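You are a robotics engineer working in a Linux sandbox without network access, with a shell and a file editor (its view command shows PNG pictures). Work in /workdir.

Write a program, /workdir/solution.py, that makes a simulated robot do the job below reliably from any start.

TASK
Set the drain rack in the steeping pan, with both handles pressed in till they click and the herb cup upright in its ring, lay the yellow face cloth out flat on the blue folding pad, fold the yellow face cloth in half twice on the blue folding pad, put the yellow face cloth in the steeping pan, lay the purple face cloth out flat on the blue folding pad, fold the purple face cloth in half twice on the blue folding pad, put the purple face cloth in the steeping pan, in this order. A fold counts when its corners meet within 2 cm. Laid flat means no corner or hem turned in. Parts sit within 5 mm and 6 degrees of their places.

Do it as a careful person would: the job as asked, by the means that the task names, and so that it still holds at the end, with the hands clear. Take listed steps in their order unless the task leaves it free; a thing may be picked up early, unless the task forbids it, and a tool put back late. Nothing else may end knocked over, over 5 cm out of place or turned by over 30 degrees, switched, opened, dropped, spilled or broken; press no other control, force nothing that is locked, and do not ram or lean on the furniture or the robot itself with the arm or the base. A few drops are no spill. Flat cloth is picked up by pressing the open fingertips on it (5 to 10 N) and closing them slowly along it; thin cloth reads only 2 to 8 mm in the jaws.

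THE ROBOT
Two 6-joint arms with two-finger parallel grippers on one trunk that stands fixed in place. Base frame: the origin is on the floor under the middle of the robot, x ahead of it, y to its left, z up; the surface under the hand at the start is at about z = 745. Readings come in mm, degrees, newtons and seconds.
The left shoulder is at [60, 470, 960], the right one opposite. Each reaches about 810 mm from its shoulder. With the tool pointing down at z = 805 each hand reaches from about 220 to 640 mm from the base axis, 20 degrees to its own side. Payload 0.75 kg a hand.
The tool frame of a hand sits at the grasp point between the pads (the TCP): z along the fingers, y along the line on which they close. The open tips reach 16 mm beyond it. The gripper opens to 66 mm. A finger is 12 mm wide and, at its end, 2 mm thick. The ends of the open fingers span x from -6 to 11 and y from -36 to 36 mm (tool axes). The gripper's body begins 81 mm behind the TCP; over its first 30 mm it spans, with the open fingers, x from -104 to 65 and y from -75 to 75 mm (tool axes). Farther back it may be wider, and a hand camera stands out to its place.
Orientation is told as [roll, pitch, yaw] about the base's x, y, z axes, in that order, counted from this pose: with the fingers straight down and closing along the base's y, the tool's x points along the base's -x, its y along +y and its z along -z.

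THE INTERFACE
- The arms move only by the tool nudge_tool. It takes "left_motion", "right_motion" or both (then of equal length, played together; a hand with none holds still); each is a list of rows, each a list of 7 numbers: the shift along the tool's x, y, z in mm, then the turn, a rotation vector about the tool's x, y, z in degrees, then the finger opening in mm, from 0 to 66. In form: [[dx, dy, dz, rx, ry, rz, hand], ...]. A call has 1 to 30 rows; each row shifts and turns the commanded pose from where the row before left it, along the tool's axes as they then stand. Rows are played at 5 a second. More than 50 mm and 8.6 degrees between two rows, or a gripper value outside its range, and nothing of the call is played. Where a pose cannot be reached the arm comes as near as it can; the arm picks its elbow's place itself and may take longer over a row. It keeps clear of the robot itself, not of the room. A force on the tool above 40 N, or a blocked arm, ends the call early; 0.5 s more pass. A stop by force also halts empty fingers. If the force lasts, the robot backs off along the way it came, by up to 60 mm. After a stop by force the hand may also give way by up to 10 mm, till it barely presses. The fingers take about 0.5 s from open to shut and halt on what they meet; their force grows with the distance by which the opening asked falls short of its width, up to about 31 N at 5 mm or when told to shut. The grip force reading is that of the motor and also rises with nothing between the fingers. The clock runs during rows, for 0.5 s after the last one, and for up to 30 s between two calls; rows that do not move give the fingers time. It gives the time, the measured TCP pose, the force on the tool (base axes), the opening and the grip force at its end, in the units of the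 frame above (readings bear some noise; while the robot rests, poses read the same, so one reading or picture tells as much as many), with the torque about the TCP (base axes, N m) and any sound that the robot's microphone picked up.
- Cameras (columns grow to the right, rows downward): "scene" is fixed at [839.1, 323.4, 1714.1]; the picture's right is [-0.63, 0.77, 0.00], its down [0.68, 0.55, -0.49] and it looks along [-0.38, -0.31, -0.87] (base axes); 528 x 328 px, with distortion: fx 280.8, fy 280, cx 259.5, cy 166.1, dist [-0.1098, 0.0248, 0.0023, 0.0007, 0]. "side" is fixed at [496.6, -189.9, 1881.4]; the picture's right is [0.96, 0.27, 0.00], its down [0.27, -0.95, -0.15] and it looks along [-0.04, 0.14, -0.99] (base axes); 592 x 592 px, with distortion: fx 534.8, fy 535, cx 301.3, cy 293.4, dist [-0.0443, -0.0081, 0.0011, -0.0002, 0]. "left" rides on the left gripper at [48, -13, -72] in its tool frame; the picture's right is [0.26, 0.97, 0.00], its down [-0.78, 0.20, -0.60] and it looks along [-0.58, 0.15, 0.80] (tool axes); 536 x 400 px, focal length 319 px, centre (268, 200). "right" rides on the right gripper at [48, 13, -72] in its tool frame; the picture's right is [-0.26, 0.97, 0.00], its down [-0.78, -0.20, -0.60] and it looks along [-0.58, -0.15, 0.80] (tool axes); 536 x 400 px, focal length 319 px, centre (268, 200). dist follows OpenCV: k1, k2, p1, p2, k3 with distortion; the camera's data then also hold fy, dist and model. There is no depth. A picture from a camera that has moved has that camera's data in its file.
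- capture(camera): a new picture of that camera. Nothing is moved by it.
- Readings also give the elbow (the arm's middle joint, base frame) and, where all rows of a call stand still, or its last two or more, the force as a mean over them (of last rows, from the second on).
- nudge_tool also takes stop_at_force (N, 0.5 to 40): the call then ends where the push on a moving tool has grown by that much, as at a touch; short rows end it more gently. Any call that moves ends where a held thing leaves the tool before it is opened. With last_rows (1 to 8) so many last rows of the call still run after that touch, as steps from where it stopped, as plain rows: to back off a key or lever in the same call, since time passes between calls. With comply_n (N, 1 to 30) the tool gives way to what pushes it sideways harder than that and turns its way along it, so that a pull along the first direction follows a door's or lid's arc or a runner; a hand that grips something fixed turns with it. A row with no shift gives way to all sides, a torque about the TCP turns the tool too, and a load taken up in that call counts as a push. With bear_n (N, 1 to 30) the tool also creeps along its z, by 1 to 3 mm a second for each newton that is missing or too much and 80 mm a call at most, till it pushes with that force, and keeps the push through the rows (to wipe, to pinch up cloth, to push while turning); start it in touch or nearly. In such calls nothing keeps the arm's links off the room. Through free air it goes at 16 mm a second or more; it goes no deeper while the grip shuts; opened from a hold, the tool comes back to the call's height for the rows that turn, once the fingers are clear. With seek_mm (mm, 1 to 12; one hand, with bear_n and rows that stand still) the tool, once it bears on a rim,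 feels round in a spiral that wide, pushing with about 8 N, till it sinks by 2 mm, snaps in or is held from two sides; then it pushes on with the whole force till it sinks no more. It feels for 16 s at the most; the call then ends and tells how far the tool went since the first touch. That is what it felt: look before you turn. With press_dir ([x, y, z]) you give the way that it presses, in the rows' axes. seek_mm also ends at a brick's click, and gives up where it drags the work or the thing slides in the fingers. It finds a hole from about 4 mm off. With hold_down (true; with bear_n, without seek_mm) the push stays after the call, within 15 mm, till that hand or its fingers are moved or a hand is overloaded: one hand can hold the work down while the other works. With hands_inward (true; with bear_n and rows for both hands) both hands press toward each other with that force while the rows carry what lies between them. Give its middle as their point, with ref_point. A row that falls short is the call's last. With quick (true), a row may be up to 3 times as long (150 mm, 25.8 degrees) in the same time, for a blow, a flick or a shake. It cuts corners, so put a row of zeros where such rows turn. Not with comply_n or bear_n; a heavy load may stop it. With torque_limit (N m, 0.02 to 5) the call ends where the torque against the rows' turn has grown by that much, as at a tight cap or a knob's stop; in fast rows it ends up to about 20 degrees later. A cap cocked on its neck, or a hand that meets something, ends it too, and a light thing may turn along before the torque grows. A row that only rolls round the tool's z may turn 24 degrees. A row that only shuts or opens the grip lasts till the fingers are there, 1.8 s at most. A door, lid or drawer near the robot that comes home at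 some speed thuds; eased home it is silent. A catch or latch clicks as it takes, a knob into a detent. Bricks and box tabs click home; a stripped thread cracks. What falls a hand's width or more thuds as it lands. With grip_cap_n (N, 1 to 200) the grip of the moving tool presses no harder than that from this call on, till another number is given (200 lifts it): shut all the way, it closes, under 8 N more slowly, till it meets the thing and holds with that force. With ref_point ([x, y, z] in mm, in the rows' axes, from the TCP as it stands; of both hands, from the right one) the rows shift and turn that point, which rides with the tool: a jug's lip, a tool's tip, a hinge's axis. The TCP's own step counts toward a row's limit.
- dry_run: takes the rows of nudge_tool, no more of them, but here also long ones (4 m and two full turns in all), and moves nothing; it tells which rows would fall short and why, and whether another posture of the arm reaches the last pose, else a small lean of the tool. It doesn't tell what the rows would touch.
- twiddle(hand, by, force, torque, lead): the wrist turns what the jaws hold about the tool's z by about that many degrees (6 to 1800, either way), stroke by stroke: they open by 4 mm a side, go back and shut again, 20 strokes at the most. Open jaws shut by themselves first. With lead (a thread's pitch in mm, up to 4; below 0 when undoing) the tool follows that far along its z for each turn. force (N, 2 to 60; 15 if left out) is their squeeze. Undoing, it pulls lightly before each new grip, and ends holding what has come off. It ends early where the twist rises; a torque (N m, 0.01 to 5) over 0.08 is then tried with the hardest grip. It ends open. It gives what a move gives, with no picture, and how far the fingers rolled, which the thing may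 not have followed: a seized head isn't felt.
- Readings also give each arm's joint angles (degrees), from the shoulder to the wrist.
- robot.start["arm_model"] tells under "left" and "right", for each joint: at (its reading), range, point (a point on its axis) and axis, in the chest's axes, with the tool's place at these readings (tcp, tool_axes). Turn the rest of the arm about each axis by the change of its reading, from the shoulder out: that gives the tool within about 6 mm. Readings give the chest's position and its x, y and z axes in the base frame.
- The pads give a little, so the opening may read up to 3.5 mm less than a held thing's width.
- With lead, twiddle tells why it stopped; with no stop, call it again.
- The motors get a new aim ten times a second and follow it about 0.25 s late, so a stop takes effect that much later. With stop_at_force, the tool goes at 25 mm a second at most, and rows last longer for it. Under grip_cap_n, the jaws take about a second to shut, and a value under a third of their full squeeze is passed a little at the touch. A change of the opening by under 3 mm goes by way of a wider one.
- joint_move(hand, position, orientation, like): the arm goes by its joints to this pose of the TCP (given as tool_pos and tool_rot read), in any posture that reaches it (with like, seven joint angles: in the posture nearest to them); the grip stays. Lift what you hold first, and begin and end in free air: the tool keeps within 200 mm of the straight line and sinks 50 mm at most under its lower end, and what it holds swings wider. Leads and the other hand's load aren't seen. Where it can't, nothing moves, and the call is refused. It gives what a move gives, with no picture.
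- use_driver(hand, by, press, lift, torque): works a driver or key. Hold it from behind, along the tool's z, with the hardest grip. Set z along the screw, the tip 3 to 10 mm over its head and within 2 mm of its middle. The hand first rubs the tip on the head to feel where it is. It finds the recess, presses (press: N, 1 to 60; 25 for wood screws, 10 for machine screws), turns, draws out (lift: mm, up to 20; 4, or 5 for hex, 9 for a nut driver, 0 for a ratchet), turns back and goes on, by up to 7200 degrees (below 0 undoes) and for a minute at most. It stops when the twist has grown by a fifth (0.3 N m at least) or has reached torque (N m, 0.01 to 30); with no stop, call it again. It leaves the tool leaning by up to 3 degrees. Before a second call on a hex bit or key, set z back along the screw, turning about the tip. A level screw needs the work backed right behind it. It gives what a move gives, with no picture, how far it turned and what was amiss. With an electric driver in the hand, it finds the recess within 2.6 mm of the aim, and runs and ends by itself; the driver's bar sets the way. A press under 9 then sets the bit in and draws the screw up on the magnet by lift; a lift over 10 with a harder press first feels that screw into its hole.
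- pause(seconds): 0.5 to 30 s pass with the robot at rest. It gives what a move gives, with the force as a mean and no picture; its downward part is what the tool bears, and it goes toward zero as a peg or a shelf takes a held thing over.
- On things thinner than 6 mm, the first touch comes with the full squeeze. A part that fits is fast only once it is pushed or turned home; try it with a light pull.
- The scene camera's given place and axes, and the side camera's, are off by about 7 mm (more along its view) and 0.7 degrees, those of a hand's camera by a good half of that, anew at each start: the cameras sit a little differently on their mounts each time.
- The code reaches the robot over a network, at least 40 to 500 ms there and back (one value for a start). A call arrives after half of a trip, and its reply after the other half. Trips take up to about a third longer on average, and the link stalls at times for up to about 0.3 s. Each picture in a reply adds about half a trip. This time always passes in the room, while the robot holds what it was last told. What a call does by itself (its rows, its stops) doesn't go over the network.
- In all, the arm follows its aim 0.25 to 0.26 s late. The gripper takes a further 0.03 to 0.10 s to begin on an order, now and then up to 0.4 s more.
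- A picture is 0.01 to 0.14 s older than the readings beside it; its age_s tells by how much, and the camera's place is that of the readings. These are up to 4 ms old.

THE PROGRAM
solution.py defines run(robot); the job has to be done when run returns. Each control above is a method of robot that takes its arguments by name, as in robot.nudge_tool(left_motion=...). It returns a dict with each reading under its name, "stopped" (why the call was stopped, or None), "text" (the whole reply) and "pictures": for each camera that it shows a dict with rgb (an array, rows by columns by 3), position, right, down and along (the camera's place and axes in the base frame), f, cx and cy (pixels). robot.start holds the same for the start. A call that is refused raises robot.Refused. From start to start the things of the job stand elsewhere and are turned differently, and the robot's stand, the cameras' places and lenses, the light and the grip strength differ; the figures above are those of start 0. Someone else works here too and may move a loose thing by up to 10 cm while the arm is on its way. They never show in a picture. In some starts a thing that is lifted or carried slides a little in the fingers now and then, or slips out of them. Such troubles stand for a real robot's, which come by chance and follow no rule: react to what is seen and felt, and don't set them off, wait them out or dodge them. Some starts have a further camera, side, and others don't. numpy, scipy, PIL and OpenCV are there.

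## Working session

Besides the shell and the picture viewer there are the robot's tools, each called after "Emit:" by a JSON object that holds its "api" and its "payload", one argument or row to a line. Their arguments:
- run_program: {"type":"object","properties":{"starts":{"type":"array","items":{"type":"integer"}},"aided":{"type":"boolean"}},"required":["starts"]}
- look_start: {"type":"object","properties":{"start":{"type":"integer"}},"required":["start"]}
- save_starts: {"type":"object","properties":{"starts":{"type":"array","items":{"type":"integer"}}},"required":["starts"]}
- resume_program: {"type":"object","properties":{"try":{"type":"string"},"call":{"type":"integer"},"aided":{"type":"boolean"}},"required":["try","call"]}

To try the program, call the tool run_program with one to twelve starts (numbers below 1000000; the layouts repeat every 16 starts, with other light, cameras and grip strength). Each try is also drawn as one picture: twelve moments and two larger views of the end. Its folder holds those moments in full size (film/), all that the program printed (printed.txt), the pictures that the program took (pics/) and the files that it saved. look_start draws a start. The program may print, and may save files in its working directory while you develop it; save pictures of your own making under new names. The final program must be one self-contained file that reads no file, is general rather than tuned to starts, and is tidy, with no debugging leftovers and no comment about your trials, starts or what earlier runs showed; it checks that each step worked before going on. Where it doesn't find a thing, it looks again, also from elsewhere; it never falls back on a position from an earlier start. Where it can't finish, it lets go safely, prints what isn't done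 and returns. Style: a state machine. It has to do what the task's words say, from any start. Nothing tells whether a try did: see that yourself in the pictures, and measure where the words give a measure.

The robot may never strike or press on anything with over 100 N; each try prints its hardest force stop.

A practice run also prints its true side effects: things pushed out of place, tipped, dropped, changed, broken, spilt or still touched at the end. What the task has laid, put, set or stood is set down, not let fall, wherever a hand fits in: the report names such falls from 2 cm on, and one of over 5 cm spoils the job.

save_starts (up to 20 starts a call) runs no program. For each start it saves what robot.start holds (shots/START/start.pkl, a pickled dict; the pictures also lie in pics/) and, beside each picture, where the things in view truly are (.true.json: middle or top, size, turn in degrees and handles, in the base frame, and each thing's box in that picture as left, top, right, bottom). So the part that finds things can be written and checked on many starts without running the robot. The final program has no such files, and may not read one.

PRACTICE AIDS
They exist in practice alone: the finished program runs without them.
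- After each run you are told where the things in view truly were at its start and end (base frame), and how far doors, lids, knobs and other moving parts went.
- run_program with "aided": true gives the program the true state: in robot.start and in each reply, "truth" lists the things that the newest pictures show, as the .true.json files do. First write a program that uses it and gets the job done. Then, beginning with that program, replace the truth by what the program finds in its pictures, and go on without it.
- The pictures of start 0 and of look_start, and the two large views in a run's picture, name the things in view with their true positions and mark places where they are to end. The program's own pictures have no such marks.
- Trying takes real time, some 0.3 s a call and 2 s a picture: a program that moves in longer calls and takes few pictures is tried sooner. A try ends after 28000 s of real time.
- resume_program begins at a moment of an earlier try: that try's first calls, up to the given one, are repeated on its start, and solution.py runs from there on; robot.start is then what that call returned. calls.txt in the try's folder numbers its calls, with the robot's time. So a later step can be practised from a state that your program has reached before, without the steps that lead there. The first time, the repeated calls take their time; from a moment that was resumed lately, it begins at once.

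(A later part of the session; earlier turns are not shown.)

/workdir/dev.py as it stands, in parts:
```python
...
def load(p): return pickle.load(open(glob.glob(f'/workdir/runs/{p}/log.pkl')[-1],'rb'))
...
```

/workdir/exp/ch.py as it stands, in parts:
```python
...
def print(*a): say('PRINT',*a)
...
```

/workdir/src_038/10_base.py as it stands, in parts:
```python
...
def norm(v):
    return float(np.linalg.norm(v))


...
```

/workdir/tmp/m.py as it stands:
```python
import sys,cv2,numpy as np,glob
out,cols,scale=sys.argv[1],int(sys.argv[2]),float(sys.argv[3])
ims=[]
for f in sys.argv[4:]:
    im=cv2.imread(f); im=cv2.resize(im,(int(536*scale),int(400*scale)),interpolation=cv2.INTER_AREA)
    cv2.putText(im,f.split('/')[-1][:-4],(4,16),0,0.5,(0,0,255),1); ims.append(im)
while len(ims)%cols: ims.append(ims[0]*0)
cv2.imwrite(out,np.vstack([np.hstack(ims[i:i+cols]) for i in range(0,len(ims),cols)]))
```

View /workdir/tmp/a162.png

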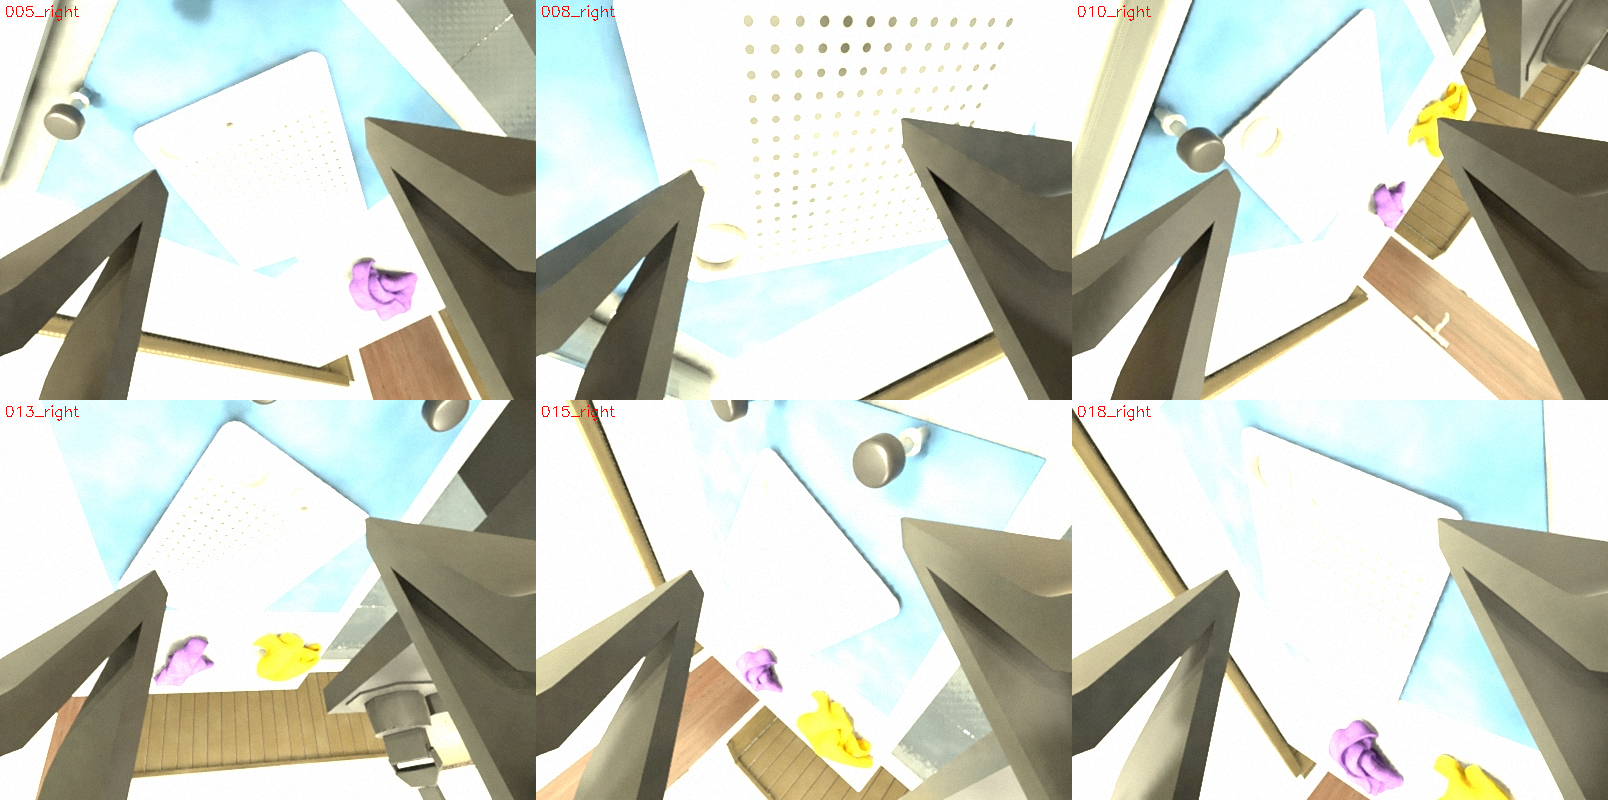

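View /workdir/tmp/a158.png

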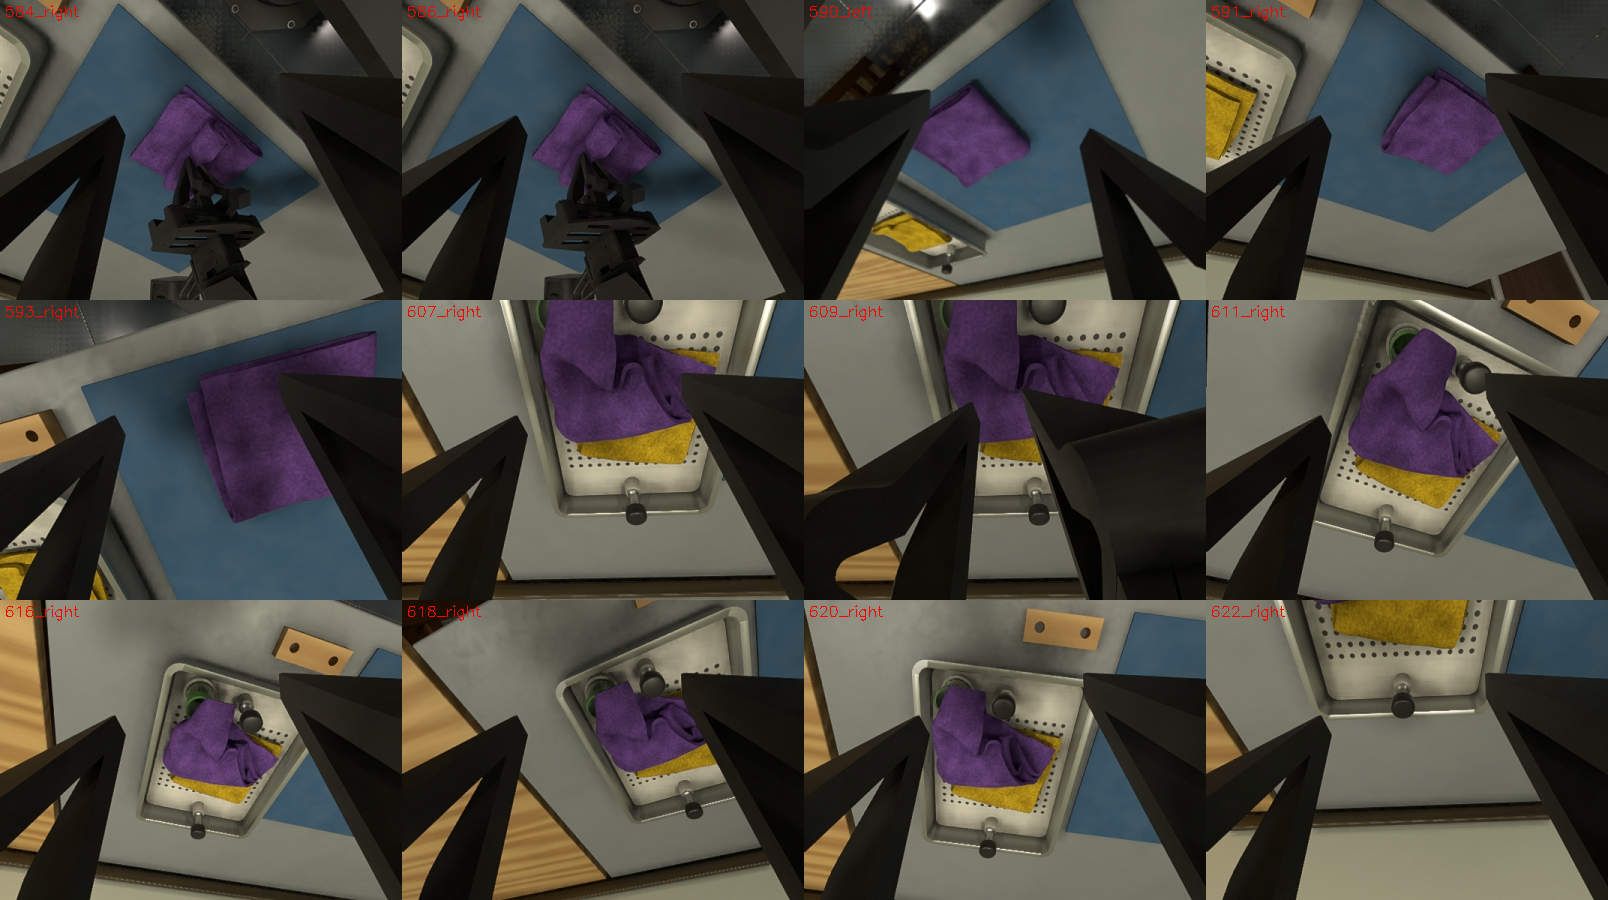

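```bash
cd /workdir && P=runs/038_start165/pics; ./py tmp/m.py tmp/a165.png 4 0.75 $(ls $P/*.png | tail -16); sed -n 225,310p runs/038_start165/calls.txt | awk '{printf "%s:%s:%s ",$1,$2,substr($4,1,3)}'; echo; cat $P/302_right.json | cut -c1-600; cat runs/038_start165/printed.txt | head -20
```

```text
225:415.5:nud 226:421.3:nud 227:422.9:nud 228:424.4:nud 229:427.2:nud 230:430.1:nud 231:430.3:cap 232:430.6:cap 233:433.7:nud 234:433.9:cap 235:434.2:cap 236:437.4:nud 237:438.9:nud 238:440.0:nud 239:441.1:nud 240:447.2:nud 241:448.9:nud 242:450.8:nud 243:452.1:nud 244:454.4:nud 245:454.6:cap 246:457.7:nud 247:458.8:nud 248:459.7:nud 249:460.6:nud 250:461.9:nud 251:463.1:nud 252:464.5:nud 253:466.0:nud 254:468.1:nud 255:468.3:cap 256:472.4:nud 257:472.6:cap 258:474.2:nud 259:474.4:cap 260:475.9:nud 261:476.1:cap 262:478.6:nud 263:481.4:nud 264:484.1:nud 265:484.3:cap 266:484.6:cap 267:488.5:nud 268:488.7:cap 269:491.6:nud 270:496.3:nud 271:497.2:nud 272:498.1:nud 273:499.0:nud 274:499.9:nud 275:505.0:nud 276:506.7:nud 277:512.0:nud 278:513.6:nud 279:516.9:nud 280:519.6:nud 281:522.9:nud 282:523.8:joi 283:524.9:joi 284:527.0:nud 285:527.2:cap 286:527.5:cap 287:531.4:nud 288:531.6:cap 289:534.6:nud 290:539.4:nud 291:541.4:nud 292:546.5:nud 293:547.9:nud 294:553.4:nud 295:556.2:nud 296:559.0:nud 297:561.7:nud 298:565.3:nud 299:566.2:joi 300:567.2:joi 301:569.4:nud 302:569.6:cap 303:569.9:cap 304:573.8:nud 305:574.0:cap 306:576.4:nud 307:577.3:joi 308:578.3:joi 
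{"position": [250.0, -127.1, 1038.6], "right": [-0.653, 0.7574, -0.0002], "down": [0.6482, 0.559, 0.5171], "along": [0.3916, 0.3375, -0.8559], "f": 319.1, "cx": 268.0, "cy": 200.0, "age_s": 0.046}
FOLD_TWICE: the pinch did not take the layers well
CHECK_FOLD: the yellow cloth stayed on a fingertip
CHECK_FOLD: the yellow cloth stayed on a fingertip
CHECK_FOLD: the yellow cloth does not come off a fingertip
Not done: folding the yellow cloth and putting it in the pan
Not done: folding the purple cloth and putting it in the pan
```

View /workdir/tmp/a165.png

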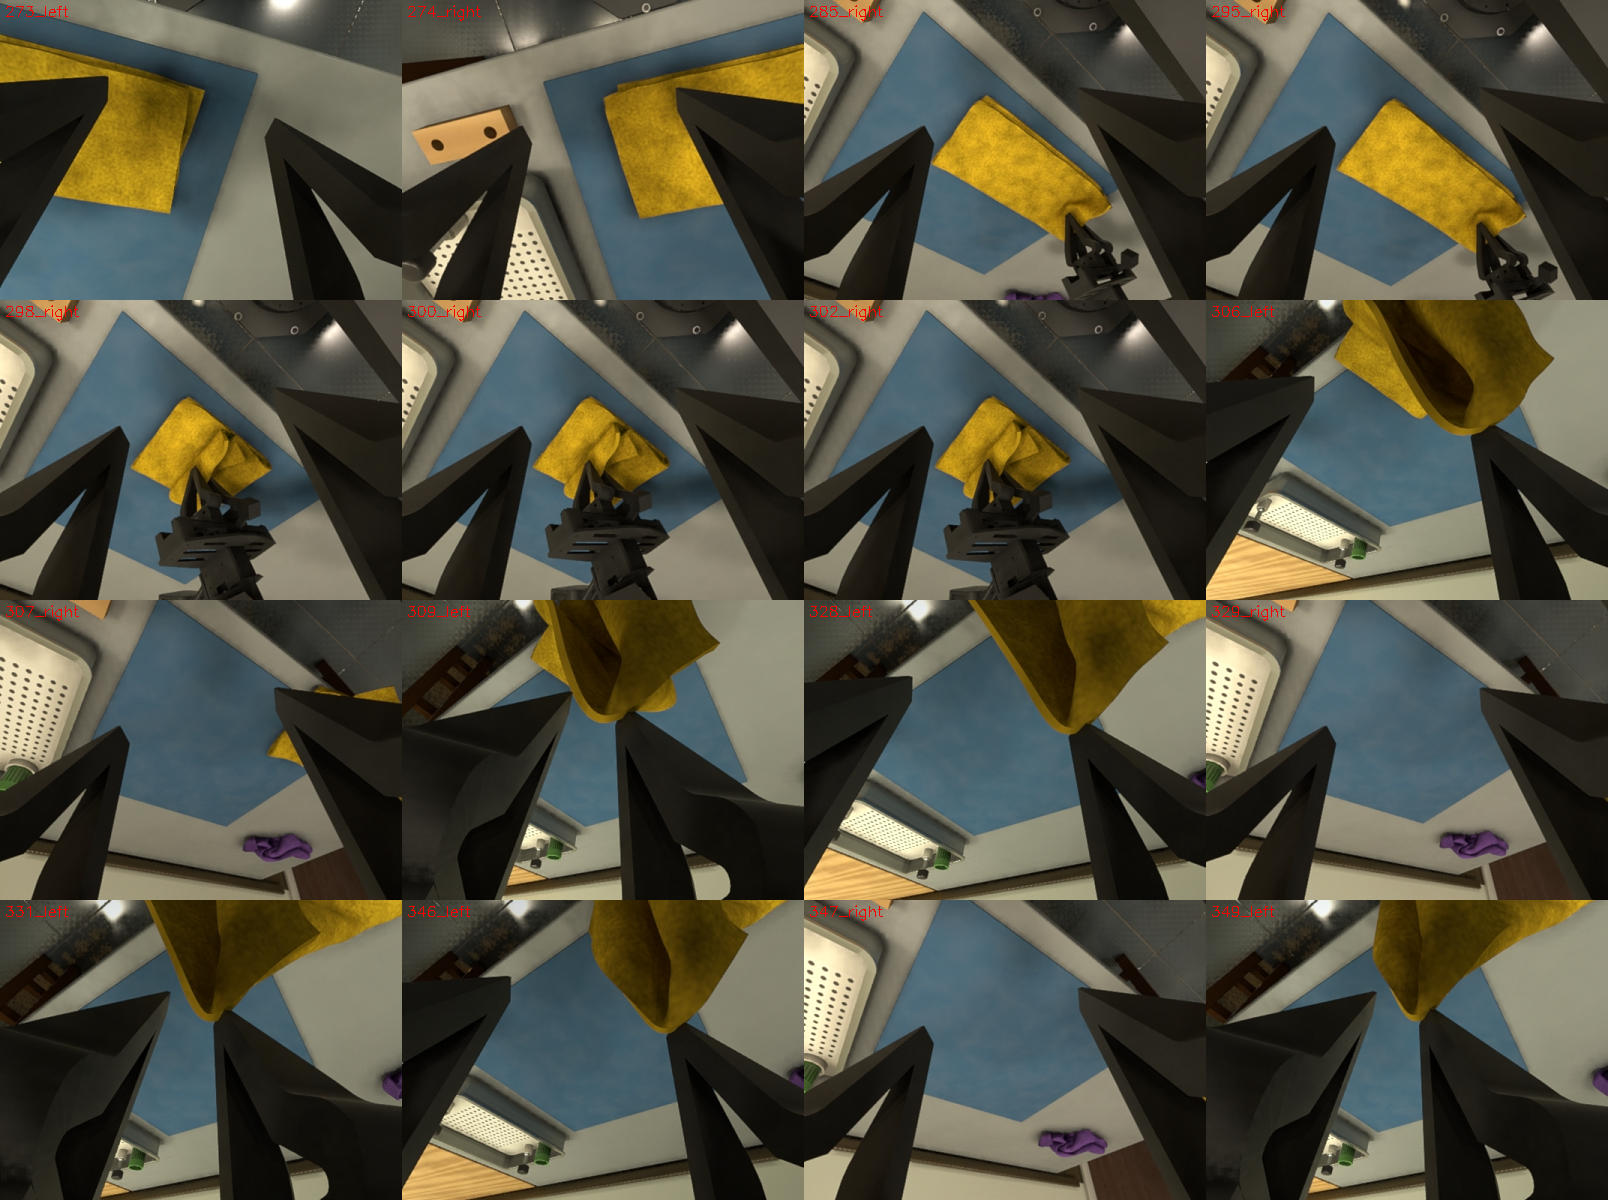

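```bash
cd /workdir; cat src/70_cloth_vision.py
```

```text
# ---------------------------------------------------------------- seeing a cloth

TOP_VIEW = Chart(vec(530, 0), vec(340, 720), 2.0)
CLOTH_Z = PAD_Z + 2
SIDE = 277.0


def robot_mask(picture):
    """The pixels that the robot's arms and fingers may cover."""
    mask = np.zeros(picture.rgb.shape[:2], np.uint8) if picture.tool is None else finger_mask(picture).astype(np.uint8)
    for *centre, radius in picture.balls:
        ray = centre - picture.pose.p
        if ray @ picture.pose.R[:, 2] > radius:
            across = Rotation.align_vectors([unit(ray)], [UP])[0].apply(circle(np.zeros(3), radius, 12))
            cv2.fillConvexPoly(mask, np.clip(picture.project(centre + across), -3000, 3000).astype(np.int32), 1)
    return mask > 0


def colour_field(picture, colour):
    """Above zero where a pixel has the colour, and NaN where the robot hides what is there."""
    field = likeness(cv2.GaussianBlur(picture.rgb, (0, 0), 0.7), colour)
    return np.where(robot_mask(picture) & (field < 0.3), np.nan, field)


def enclosed(points):
    return cv2.contourArea(np.array(points)[:, :2].astype(np.float32))


class Corner:
    """A bend of an outline: where its edges meet, which way it points, and how like a cloth's own corner it is."""

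    def __init__(self, rim, index):
        arms = [rim[(index + way * np.arange(3, 21)) % len(rim)] for way in (1, -1)]
        middles = [arm.mean(0) for arm in arms]
        ways = [unit(arm[-7:].mean(0) - arm[:7].mean(0)) for arm in arms]
        meeting = middles[0] + ways[0] * np.linalg.lstsq(np.transpose(ways), middles[1] - middles[0], rcond=1e-3)[0][0]
        bow = max(np.abs(np.cross(arm - middle, way)).max() for arm, middle, way in zip(arms, middles, ways))
        self.index = index
        self.angle = abs(angle_about(UP, *ways))
        self.outward = -unit(ways[0] + ways[1])
        self.bluntness = np.linalg.norm(rim - meeting, axis=1).min()
        self.point = meeting if self.bluntness < 6 else rim[index]
        self.neatness = math.exp(-((self.angle - 90) / 22) ** 2 - (self.bluntness / 10) ** 2 - (bow / 5) ** 2)


class Patch:
    """The part of the worktop that has a colour in all pictures that show it."""

    def __init__(self, pictures, colour, z=CLOTH_Z):
        points = TOP_VIEW.points(z)
        field = np.fmin.reduce([sample(colour_field(picture, colour), picture.project(points)) for picture in pictures])
        mask = opened(np.nan_to_num(field, nan=-1) > 0, 1)
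        mask = ndimage.binary_fill_holes(largest(cv2.morphologyEx(mask.astype(np.uint8), cv2.MORPH_CLOSE, disc(2))))
        self.cells = points[mask]
        self.area = len(self.cells) * TOP_VIEW.step ** 2
        self.unseen = points[mask & ndimage.binary_dilation(np.isnan(field) & ~mask, iterations=2)]
        self.inside = TOP_VIEW.step * (ndimage.distance_transform_edt(mask) - ndimage.distance_transform_edt(~mask))
        self.found = self.area > 2500
        if self.found:
            self.middle = self.cells.mean(0)
            self.rim = self.trace(mask, z)
            self.corners = [Corner(self.rim, index) for index in self.bends()]

    @staticmethod
    def trace(mask, z):
        """The outline, anticlockwise and in steps of 2 mm."""
        cells = max(cv2.findContours(mask.astype(np.uint8), cv2.RETR_EXTERNAL, cv2.CHAIN_APPROX_NONE)[0], key=len)[::-1, 0]
        xy = ndimage.gaussian_filter1d(TOP_VIEW.place(cells), 1, axis=0, mode="wrap")
        run = np.cumsum(np.linalg.norm(xy - np.roll(xy, 1, 0), axis=1))
        steps = np.arange(0, run[-1], 2.0)
        return np.column_stack([*(np.interp(steps, run, part, period=run[-1]) for part in xy.T), np.full(len(steps), z)])

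    def bends(self):
        ahead, back = (np.roll(self.rim, shift, 0) - self.rim for shift in (-13, 13))
        angles = np.degrees(np.arctan2(np.cross(ahead, back)[:, 2], (ahead * back).sum(1))) % 360
        return np.flatnonzero((angles == ndimage.minimum_filter1d(angles, 27, mode="wrap")) & (angles < 150))

    def depth(self, points):
        """How far points lie inside the outline."""
        return np.nan_to_num(sample(self.inside, TOP_VIEW.cell(points)), nan=-99)

    def stray(self, a, b):
        """How far the outline strays from the straight line between two corners, by the way round that strays less."""
        away = np.abs(np.cross(np.roll(self.rim, -a.index, 0) - a.point, unit(b.point - a.point))[:, 2])
        return min(part.max() for part in np.split(away, [(b.index - a.index) % len(away)]))

    def quad(self):
        """The four corners that span the most of it, anticlockwise from the near right one; None if it has fewer."""
        four = max(itertools.combinations(self.corners, 4), key=lambda four: enclosed([c.point for c in four]), default=None)
        if four is None:
            return None
        first = int(np.argmin([corner.point[0] + corner.point[1] for corner in four]))
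        return four[first:] + four[:first]

    def lies_flat(self):
        """True if the outline is a whole square with four sharp corners."""
        quad = self.quad()
        if quad is None or min(corner.neatness for corner in quad) < 0.3:
            return False
        points = np.array([corner.point for corner in quad])
        sides = np.linalg.norm(points - np.roll(points, 1, 0), axis=1)
        return sides.min() > max(0.915 * sides.max(), 0.92 * SIDE) and self.area > 0.955 * SIDE ** 2


def hanging_length(picture, colour, top):
    """How far a cloth hangs down from the point where it is held."""
    rows, columns = np.nonzero(opened(np.nan_to_num(colour_field(picture, colour), nan=-1) > 0.2, 2))
    if len(rows) < 50:
        return 0.0
    rays = picture.rays(np.column_stack([columns, rows]))
    points = picture.pose.p + rays * ((rays[:, :2] @ (top - picture.pose.p)[:2]) / (rays[:, :2] ** 2).sum(1))[:, None]
    near = np.linalg.norm((points - top)[:, :2], axis=1) < 130
    return float(top[2] - points[near, 2].min(initial=top[2]))


def find_pad(pictures):
    """The pose of the blue pad, or None unless its outline shows whole."""
    patch = Patch(pictures, "blue", PAD_Z)
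    if patch.area < 30000:
        return None
    centre, size, angle = cv2.minAreaRect(patch.rim[:, :2].astype(np.float32))
    if np.abs(vec(*size) - PAD_HALF.sum()).max() > 25:
        return None
    return Pose(vec(*centre, PAD_Z), turn(UP * wrap(angle, 90)))
```

```bash
cd /workdir && cat exp/ch.py | head -70; cat exp/c15.py; ls tmp/*.py -t | head -12
```

```text
import traceback
K={'yellow':0,'purple':1}
REC=[{}]
def rec(**k):
    REC[-1].update(k); pickle.dump(REC,open('rec.pkl','wb'))
def truth(W,tag,cam=None):
    b=W.body
    if cam: b.look(cam,tag)
    c=tsay(b,K[W.colour],None,tag); rec(**{tag:c,tag+'_n':b.robot.n}); return c
traced(Laundry,'hang','spread','fold_once','fold_twice','stow','recover','pull_free','stroke')
traced(Assembly,'survey','fit_handle','set_rack','fit_cup')
_ih=Part.in_hand
def _ih2(self,P,held):
    r=_ih(self,P,held)
    if r is not held: d=held.inverse()@r; say('   slid',d.p,rotvec(d.R))
    return r
Part.in_hand=_ih2
_lr=locate_rack
def locate_rack(picture,height,expected=None,trust=5.0):
    r=_lr(picture,height,expected,trust)
    if r is not None and expected is not None and racks_apart(r,expected).max()>6: say('   rack off',picture.n,racks_apart(r,expected),trust)
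    return r
_pinch=Laundry.pinch
def pinch2(self,*plans,**kw):
    b=self.body; self.pressed={p.hand:(np.zeros(3),np.zeros(3)) for p in plans}; self.shut_at={p.hand:p.spot for p in plans}
    try: _pinch(self,*plans,**kw)
    finally:
        for p in plans:
            h=p.hand
            if h in self.pressed:
                say('  P',h.side[0],*(('corner',p.corner.point[:2].astype(int),int(p.corner.angle),'neat',int(10*p.corner.neatness),'hem',int(p.over_hem),'rel',int(wrap(p.azimuth+90-bearing(p.corner.outward),180)),'tab',int(p.tab)) if isinstance(p,CornerPinch) else ('scoop','skew',getattr(p,'skew',0),'roll',getattr(p,'roll',0))),'spot',p.spot[:2],'az',int(p.azimuth),'span',int(p.span),'lean',p.lean,'shut',self.shut_at[h]-p.spot,'jaw',h.opening)
                if b.tag in('fold_once','fold_twice','stow'): rec(**{b.tag+'_P'+h.side[0]:dict(adv=p.advance,skew=getattr(p,'skew',0),roll=getattr(p,'roll',0),shut=self.shut_at[h],spot=p.spot,jaw=h.opening,F=self.pressed[h][1],off=self.pressed[h][0])})
        if b.tag=='stow': truth(self,b.tag+'_pinched',plans[0].hand)
Laundry.pinch=pinch2
_lg=Laundry.let_go
def lg2(self,hands,*a):
    b=self.body
    if b.tag in('fold_once','fold_twice','stow','spread'):
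        for h in hands:
            tilt=int(np.degrees(np.arccos(-h.pose.R[2,2])))
            say('  E',h.side[0],h.tips,'err',h.pose.p-h.goal.p,'F',h.force.round(),'way',int(norm(hands[h][0])),'tilt',tilt,h.opening)
            if b.tag!='spread': rec(**{b.tag+'_E'+h.side[0]:dict(tips=h.tips,err=h.pose.p-h.goal.p,tilt=tilt,jaw=h.opening)})
        if b.tag in('stow','fold_twice'): truth(self,b.tag+'_held',h)
    _lg(self,hands,*a)
Laundry.let_go=lg2
_find=Swatch.find
def find2(self,P,g,ax):
    r=_find(self,P,g,ax); say('  SW',round(self.score,2),r) if self.score<.4 else 0; REC[-1].setdefault('sw',[]).append((self.score,r,g))
    return r
Swatch.find=find2
CUR=[None]
_insp=Laundry.inspect
def insp2(W,*a):
    CUR[0]=W; b=W.body; p=_insp(W,*a); q=p.quad()
    say(f'I [{b.robot.n}]',b.tag or '-','area',int(100*p.area/SIDE**2),'flat',p.lies_flat(),'unseen',len(p.unseen),q and [c.point[:2].astype(int).tolist() for c in q],q and [int(10*c.neatness) for c in q]); tsay(b,K[W.colour])
    t=tcloth(b,K[W.colour]); W.true=t and np.array(t['own_corners'])
    REC[-1].setdefault('looks',[]).append(dict(state=b.state,n=[x.n for x in W.pictures.values()],true=W.true,quad=q and np.array([c.point for c in q]),area=p.area/SIDE**2,t=t)); rec()
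    return p
Laundry.inspect=insp2
_step=Job.step
def step2(J,state):
    b=J.body; b.state=b.tag=state.name
    if state is State.FOLD_ONCE:
        W=J.laundry; last=REC[-1]['looks'][-1]; c=W.true
        if c is not None:
            far=np.argsort(-c[:,0])[:2]; near=np.argsort(c[:,0])[:2]
            W.ix=[near[np.argmin(c[near,1])],far[np.argmin(c[far,1])],far[np.argmax(c[far,1])],near[np.argmax(c[near,1])]]
            W.off=np.append(np.median((c[W.ix]-last['quad'])[:,:2],0),0)
        REC.append(dict(colour=W.colour,start=start_no(),pad=W.pad.p,ix=getattr(W,'ix',None),off=getattr(W,'off',None),looks=[last],moves=J.visits[State.LAY_OUT],shelf=W.shelf.p,v=variant(W))); say('== cloth',W.colour,REC[-1]['v'])
    if state is State.FIND_PAD: brief(b); say('ASSEMBLED',b.robot.n)
SN=start_no() if 'start' in os.getcwd() else 0
DICE=np.random.default_rng(SN)
pick=lambda c:c[DICE.integers(len(c))]
def variant(W):
    W.bite=float(pick((2,4))); return dict(bite=W.bite,cap=12,END_GAP=END_GAP,SLACK=0)
def tc(W):
    t=tcloth(W.body,K[W.colour])
    return None if t is None or getattr(W,'ix',None) is None else np.array(t['own_corners'])[W.ix]-W.off
def note(W,kind,**k):
    c=tc(W); REC[-1].setdefault('ev',[]).append(dict(kind=kind,n=W.body.robot.n,true=c,est=W.corners.copy(),axes=W.axes,**k)); rec()
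    if c is not None: say('  N',kind,'err',(W.corners-c)[:,:2].round().astype(int),'true',(c-c[0])[1:,:2].round().astype(int),'wide',int(widest(c)),int(widest(W.corners)))
def after(name,f):
    g=getattr(Laundry,name)
    def h(W,*a):
        r=g(W,*a); f(W,r,*a); return r
    setattr(Laundry,name,h)
after('learn_corners',lambda W,r:note(W,'flat'))
after('first_gaps',lambda W,r:note(W,'hem',r=r))
_sg=Laundry.second_gap
def sg2(W):
    before=W.corners.copy(); r=_sg(W); note(W,'stack',r=r,before=before,breadth=W.breadth(W.patch)); return r
Laundry.second_gap=sg2
after('watch_end',lambda W,r:note(W,'mid',r=r))
_guide=Laundry.guide
def guide2(W,aim,short,point,R):
    f=W.beside_fold.find
    def find(*a):
        r=f(*a); note(W,'held',found=r,aim=aim,tips=W.body.left.tips,score=W.beside_fold.score); say('  G',r if r is None else r-aim,round(W.beside_fold.score,2)); return r
    W.beside_fold.find=find
    try: return _guide(W,aim,short,point,R)
    finally: W.beside_fold.find=f
Laundry.guide=guide2
after('stroke',lambda W,r,S:(REC[-1].setdefault('ev',[]).append(dict(kind='stroke',**{h.side[0]:dict(want=S[h][3]) for h in S})),rec()))
def scooped(W,plan):
    h=W.body.right; W.body.look(h,'lifted'); note(W,'scoop',shut=W.shut_at[h],jaw=h.opening,adv=plan.advance,spot=plan.spot,inward=plan.inward,v=(28,22,130),tips=h.tips)
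after('scoop',scooped)
def panned(W,r):
    note(W,'pan0',ok=r); say('  PAN',r)
    W.from_above({W.body.right:(W.corners[3],W.axes)}); note(W,'pan1')
after('lies_in_pan',panned)
LIMIT=3000

_cf=Job.check_fold
def cf2(J):
    r=_cf(J)
    if r is State.STOW and time.time()-J.body.robot.t0<1250: return J.start_over('forced')
    return r
Job.check_fold=cf2
_te=Laundry.take_end
def te2(W):
    b=W.bite
    try: return _te(W)
    finally: say('  BITE',b,W.rejects,W.body.left.opening); REC[-1].setdefault('bites',[]).append((b,W.body.left.opening))
Laundry.take_end=te2
LIMIT=3100
tmp/m.py
tmp/f3.py
tmp/und.py
tmp/ed5.py
tmp/b10.py
tmp/b7.py
tmp/r6.py
tmp/ed4.py
tmp/b9.py
tmp/ed3.py
tmp/b8.py
tmp/b6.py
```

```bash
cd /workdir && cat > tmp/g1.py <<'E'
import pickle,glob,numpy as np,itertools
np.set_printoptions(linewidth=200,suppress=True)
def wide(c): return max(np.linalg.norm((a-b)[:2]) for a,b in itertools.combinations(c,2))
for f in sorted(glob.glob('runs/03[567]_*/rec.pkl')):
    try: R=pickle.load(open(f,'rb'))
    except Exception as e: print(f,e); continue
    for r in R:
        ev=r.get('ev',[]); st=sc=None
        for e in ev:
            if e['kind']=='stack': st=e
            if e['kind']=='scoop': sc=e
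            if e['kind']=='pan0' and st and sc and st['true'] is not None and e['true'] is not None:
                a=(st['true']-st['true'][0])@st['axes'].T; b=(e['true']-e['true'][0])@e['axes'].T
                l=None if sc['true'] is None else ((sc['true']-sc['tips'])@np.vstack([st['axes'],[0,0,1]]).T).round().astype(int).tolist()
                print(f[5:17],r['colour'][0],'v',sc.get('v'),'jaw %.1f adv %.0f'%(sc['jaw'],sc['adv']),'pad',a[1:].round().astype(int).tolist(),int(wide(a)),'d',(b-a)[1:].round().astype(int).tolist(),int(wide(b)),'z',(e['true'][1:,2]-e['true'][0,2]).round().astype(int).tolist(),'zpad',(st['true'][1:,2]-st['true'][0,2]).round().astype(int).tolist(),'sp',((sc['shut']-st['true'][3])@st['axes'].T).round().astype(int).tolist())
E
timeout 60 ./py tmp/g1.py
```

```text
035_start120 y v (13, 6, 8, 13, 10) jaw 8.2 adv 8 pad [[13, -6], [9, -16], [-1, 1]] 19 d [[-6, -3], [-12, -4], [-15, -5]] 23 z [3, 0, 10] zpad [2, 5, 12] sp [36, 14]
035_start120 y v (13, 6, 20, 13, 10) jaw 10.8 adv 7 pad [[11, -4], [13, -12], [2, 6]] 21 d [[-6, -1], [-7, -7], [-1, -5]] 20 z [7, 9, 11] zpad [7, 12, 6] sp [31, 17]
035_start120 y v (13, 6, 8, 21, 10) jaw 11.3 adv 6 pad [[3, -2], [2, -19], [-8, 5]] 25 d [[7, -7], [0, -8], [2, -2]] 31 z [4, 5, 11] zpad [4, 10, 16] sp [44, 25]
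035_start121 y v (28, 0, 20, 21, 10) jaw 14.2 adv 0 pad [[9, -14], [10, -17], [5, -12]] 19 d [[-1, 2], [-3, -8], [-6, -5]] 25 z [-8, 7, 18] zpad [1, 6, 14] sp [21, 43]
035_start121 p v (28, 0, 8, 13, 0) jaw 9.5 adv 0 pad [[11, -6], [8, -20], [1, -6]] 21 d [[-6, -1], [-3, -3], [-4, -6]] 23 z [3, 7, 14] zpad [1, 6, 11] sp [21, 38]
035_start121 p v (28, 6, 20, 13, 10) jaw 16.6 adv 4 pad [[11, -12], [6, -7], [-2, -4]] 16 d [[-15, -5], [-9, -4], [-10, -7]] 17 z [21, 26, 30] zpad [11, 16, 19] sp [35, 37]
035_start122 y v (13, 0, 20, 13, 10) jaw 8.3 adv 1 pad [[12, -5], [11, -16], [2, 3]] 21 d [[-13, 3], [-14, 0], [-13, 2]] 22 z [8, 12, 4] zpad [6, 12, 7] sp [24, 20]
035_start122 y v (13, 0, 20, 21, 0) jaw 11.1 adv 0 pad [[8, -4], [6, -14], [2, 6]] 20 d [[-9, -7], [-17, -5], [-22, -8]] 21 z [3, 1, 19] zpad [4, 9, 26] sp [24, 10]
035_start122 y v (13, 6, 20, 13, 10) jaw 10.6 adv 4 pad [[12, -4], [13, -10], [5, 6]] 17 d [[-19, -10], [-18, -19], [-19, -23]] 29 z [19, 22, 35] zpad [7, 12, 18] sp [28, 12]
035_start124 y v (28, 6, 20, 21, 10) jaw 11.4 adv 6 pad [[5, -6], [5, -15], [-3, -1]] 16 d [[-3, -4], [2, 0], [-9, -6]] 19 z [6, 11, 11] zpad [9, 16, 31] sp [38, 35]
035_start124 p v (13, 6, 8, 21, 10) jaw 9.7 adv 5 pad [[7, -5], [8, -10], [2, 7]] 18 d [[-7, -2], [-2, -10], [-3, -20]] 20 z [7, 4, 22] zpad [6, 11, 19] sp [33, 13]
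035_start125 y v (13, 6, 8, 13, 10) jaw 12.2 adv 5 pad [[9, -9], [9, -10], [3, -2]] 13 d [[-3, -9], [-4, -15], [-5, -15]] 25 z [7, 13, 18] zpad [7, 13, 16] sp [33, 21]
035_start125 p v (13, 0, 20, 21, 10) jaw 10.4 adv 1 pad [[11, -7], [11, -11], [-2, 3]] 19 d [[-3, -2], [-1, -5], [1, -10]] 18 z [-6, -11, 2] zpad [-2, 3, 7] sp [23, 17]
035_start126 y v (13, 0, 8, 13, 10) jaw 12.9 adv 3 pad [[8, -6], [8, 4], [-1, 14]] 22 d [[-4, -3], [-4, -6], [-7, 1]] 27 z [3, 15, 11] zpad [1, 7, 11] sp [31, 14]
035_start126 p v (28, 6, 8, 13, 10) jaw 10.9 adv 6 pad [[5, 0], [10, -6], [3, 11]] 18 d [[-3, -10], [-2, -14], [-6, -12]] 21 z [5, 7, 15] zpad [3, 8, 8] sp [29, 35]
035_start127 y v (28, 0, 20, 13, 0) jaw 11.2 adv 0 pad [[12, -7], [9, 4], [-1, 15]] 26 d [[1, -30], [6, -34], [5, -39]] 39 z [-2, 16, 28] zpad [0, 8, 11] sp [28, 35]
035_start129 y v (28, 0, 8, 13, 10) jaw 11.3 adv 0 pad [[4, -2], [7, -12], [4, 10]] 22 d [[9, -5], [13, -8], [14, -9]] 28 z [5, 8, 19] zpad [5, 9, 18] sp [28, 27]
035_start129 p v (28, 0, 20, 13, 10) jaw 11.5 adv 0 pad [[6, -10], [7, -7], [-5, 13]] 25 d [[-2, -17], [0, -21], [2, -20]] 28 z [15, 20, 30] zpad [6, 12, 15] sp [30, 28]
035_start130 y v (13, 6, 20, 21, 0) jaw 12.6 adv 6 pad [[2, 1], [8, -13], [1, 7]] 21 d [[0, -2], [-3, 0], [-6, 5]] 26 z [6, 9, 10] zpad [5, 8, 12] sp [32, 19]
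035_start131 y v (13, 0, 8, 21, 10) jaw 16.9 adv 0 pad [[7, -11], [5, -7], [-4, 2]] 16 d [[1, -7], [5, -15], [7, -10]] 24 z [2, 9, 19] zpad [4, 12, 12] sp [34, 14]
035_start131 p v (13, 6, 8, 13, 0) jaw 12.0 adv 4 pad [[17, -12], [19, -4], [4, 8]] 23 d [[-10, -14], [-8, -24], [-3, -37]] 30 z [3, 8, 32] zpad [3, 9, 23] sp [31, 15]
036_start135 y v (33, 22, 130) jaw 11.6 adv 2 pad [[7, -13], [3, -8], [10, -3]] 14 d [[-6, 2], [0, -1], [-6, -1]] 11 z [7, 12, 25] zpad [11, 14, 23] sp [19, 39]
036_start135 p v (33, 22, 130) jaw 13.6 adv 5 pad [[4, -21], [12, -30], [8, -17]] 32 d [[-9, 0], [-7, -4], [-7, -6]] 34 z [1, -1, 14] zpad [0, 5, 14] sp [28, 36]
036_start136 y v (33, 29, 105) jaw 11.3 adv 3 pad [[4, -11], [7, -11], [3, 3]] 14 d [[8, -4], [6, -6], [-2, -3]] 21 z [1, 9, 13] zpad [5, 11, 18] sp [28, 35]
036_start138 y v (33, 29, 130) jaw 12.7 adv 2 pad [[8, -10], [7, -13], [2, -3]] 14 d [[-5, -2], [-3, -3], [-6, 1]] 16 z [3, 12, 13] zpad [5, 12, 16] sp [32, 39]
036_start139 y v (23, 22, 130) jaw 11.2 adv 3 pad [[3, -11], [7, -12], [11, 1]] 14 d [[-5, 4], [-2, -3], [-7, -1]] 15 z [6, 9, 18] zpad [4, 9, 16] sp [22, 28]
036_start140 y v (33, 29, 130) jaw 9.9 adv 3 pad [[4, -13], [7, -9], [3, 3]] 16 d [[-4, 2], [-5, 0], [-13, 2]] 18 z [5, 13, 25] zpad [8, 14, 27] sp [28, 38]
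036_start140 p v (33, 22, 105) jaw 8.6 adv 1 pad [[7, -6], [4, -13], [3, 5]] 18 d [[-1, -2], [-6, -7], [-7, -6]] 20 z [5, 7, 16] zpad [5, 11, 16] sp [24, 32]
036_start141 y v (23, 29, 105) jaw 10.3 adv 2 pad [[5, -10], [7, -15], [3, -3]] 16 d [[-7, 3], [2, -4], [2, -3]] 21 z [5, 11, 18] zpad [4, 11, 18] sp [27, 30]
036_start141 p v (33, 29, 105) jaw 10.1 adv 1 pad [[6, -13], [7, -6], [4, 0]] 14 d [[4, -3], [3, -8], [2, -8]] 18 z [-1, 6, 19] zpad [5, 10, 22] sp [27, 31]
036_start143 y v (23, 22, 105) jaw 12.8 adv 3 pad [[4, -12], [6, -9], [2, 1]] 13 d [[-13, 2], [-12, -2], [-15, 1]] 14 z [10, 16, 20] zpad [9, 15, 19] sp [28, 30]
037_start144 y v (28, 22, 130) jaw 13.6 adv 1 pad [[8, -14], [1, -12], [1, 1]] 16 d [[-4, -1], [-6, 1], [-19, 3]] 29 z [7, 8, 10] zpad [7, 10, 22] sp [28, 32]
037_start146 y v (28, 22, 130) jaw 12.1 adv 0 pad [[9, -13], [5, -4], [5, -1]] 15 d [[-6, 0], [-2, -1], [-10, 2]] 16 z [3, 15, 15] zpad [9, 17, 22] sp [29, 32]
037_start148 y v (28, 22, 130) jaw 10.2 adv 2 pad [[7, -10], [7, -8], [7, 3]] 12 d [[0, -2], [6, -6], [-1, -6]] 19 z [10, 13, 25] zpad [8, 14, 24] sp [21, 32]
037_start149 y v (28, 22, 130) jaw 11.9 adv 3 pad [[-2, -11], [0, -4], [-4, -2]] 11 d [[1, 0], [-1, -3], [-2, -2]] 11 z [3, 10, 13] zpad [6, 12, 17] sp [32, 30]
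037_start150 y v (28, 22, 130) jaw 12.9 adv 2 pad [[2, -5], [-1, -11], [10, -1]] 14 d [[-4, -1], [-12, -1], [-16, 5]] 17 z [5, 7, 26] zpad [5, 9, 26] sp [20, 29]
037_start150 p v (28, 22, 130) jaw 5.7 adv 0 pad [[-1, -2], [0, -5], [0, 11]] 16 d [[-34, -5], [-112, 40], [-122, 36]] 130 z [4, 4, 5] zpad [5, 11, 18] sp [23, 34]
037_start151 y v (28, 22, 130) jaw 12.0 adv 4 pad [[8, -3], [11, -10], [5, 4]] 15 d [[-7, -4], [-3, -6], [-15, -1]] 26 z [4, 12, 16] zpad [5, 13, 19] sp [30, 33]
037_start151 p v (28, 22, 130) jaw 10.8 adv 2 pad [[6, -6], [4, -13], [4, 0]] 13 d [[-6, 2], [-7, -1], [-6, -1]] 14 z [6, 9, 18] zpad [4, 10, 18] sp [29, 32]
037_start152 y v (28, 22, 130) jaw 13.1 adv 2 pad [[-5, -14], [-3, -11], [3, -4]] 14 d [[-5, 6], [1, 0], [-3, -1]] 12 z [0, 9, 27] zpad [0, 8, 22] sp [21, 33]
037_start153 y v (28, 22, 130) jaw 14.1 adv 5 pad [[3, -8], [16, -10], [15, 3]] 18 d [[-3, 2], [-8, -4], [-11, -1]] 16 z [5, 8, 21] zpad [4, 7, 16] sp [17, 35]
037_start153 p v (28, 22, 130) jaw 8.8 adv 3 pad [[9, -4], [13, -12], [6, 1]] 17 d [[-10, -3], [-15, -3], [-18, -2]] 17 z [5, 10, 16] zpad [1, 10, 13] sp [23, 35]
037_start155 y v (28, 22, 130) jaw 13.4 adv 3 pad [[6, -12], [2, -3], [1, 2]] 14 d [[-5, -1], [-4, -3], [-10, -1]] 17 z [5, 12, 10] zpad [7, 14, 19] sp [31, 30]
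```

```bash
cd /workdir && cat > tmp/g2.py <<'E'
import glob,json,numpy as np,cv2,os
# the last pictures before each cloth was accepted in the pan: right-hand views whose axis points at the pan
ims=[]
for s in (156,157,159,160,161,163,164,166,167,158):
    d=f'runs/038_start{s}/pics'; fs=sorted(glob.glob(d+'/*_right.png'),key=lambda f:int(os.path.basename(f).split('_')[0]))
    ims.append(fs[-5] if s!=158 else fs[-5])
print(' '.join(ims))
E
./py tmp/m.py tmp/apan.png 4 0.8 $(./py tmp/g2.py); ./py tmp/g2.py
```

```text
runs/038_start156/pics/842_right.png runs/038_start157/pics/719_right.png runs/038_start159/pics/701_right.png runs/038_start160/pics/439_right.png runs/038_start161/pics/504_right.png runs/038_start163/pics/461_right.png runs/038_start164/pics/1084_right.png runs/038_start166/pics/438_right.png runs/038_start167/pics/902_right.png runs/038_start158/pics/611_right.png
```

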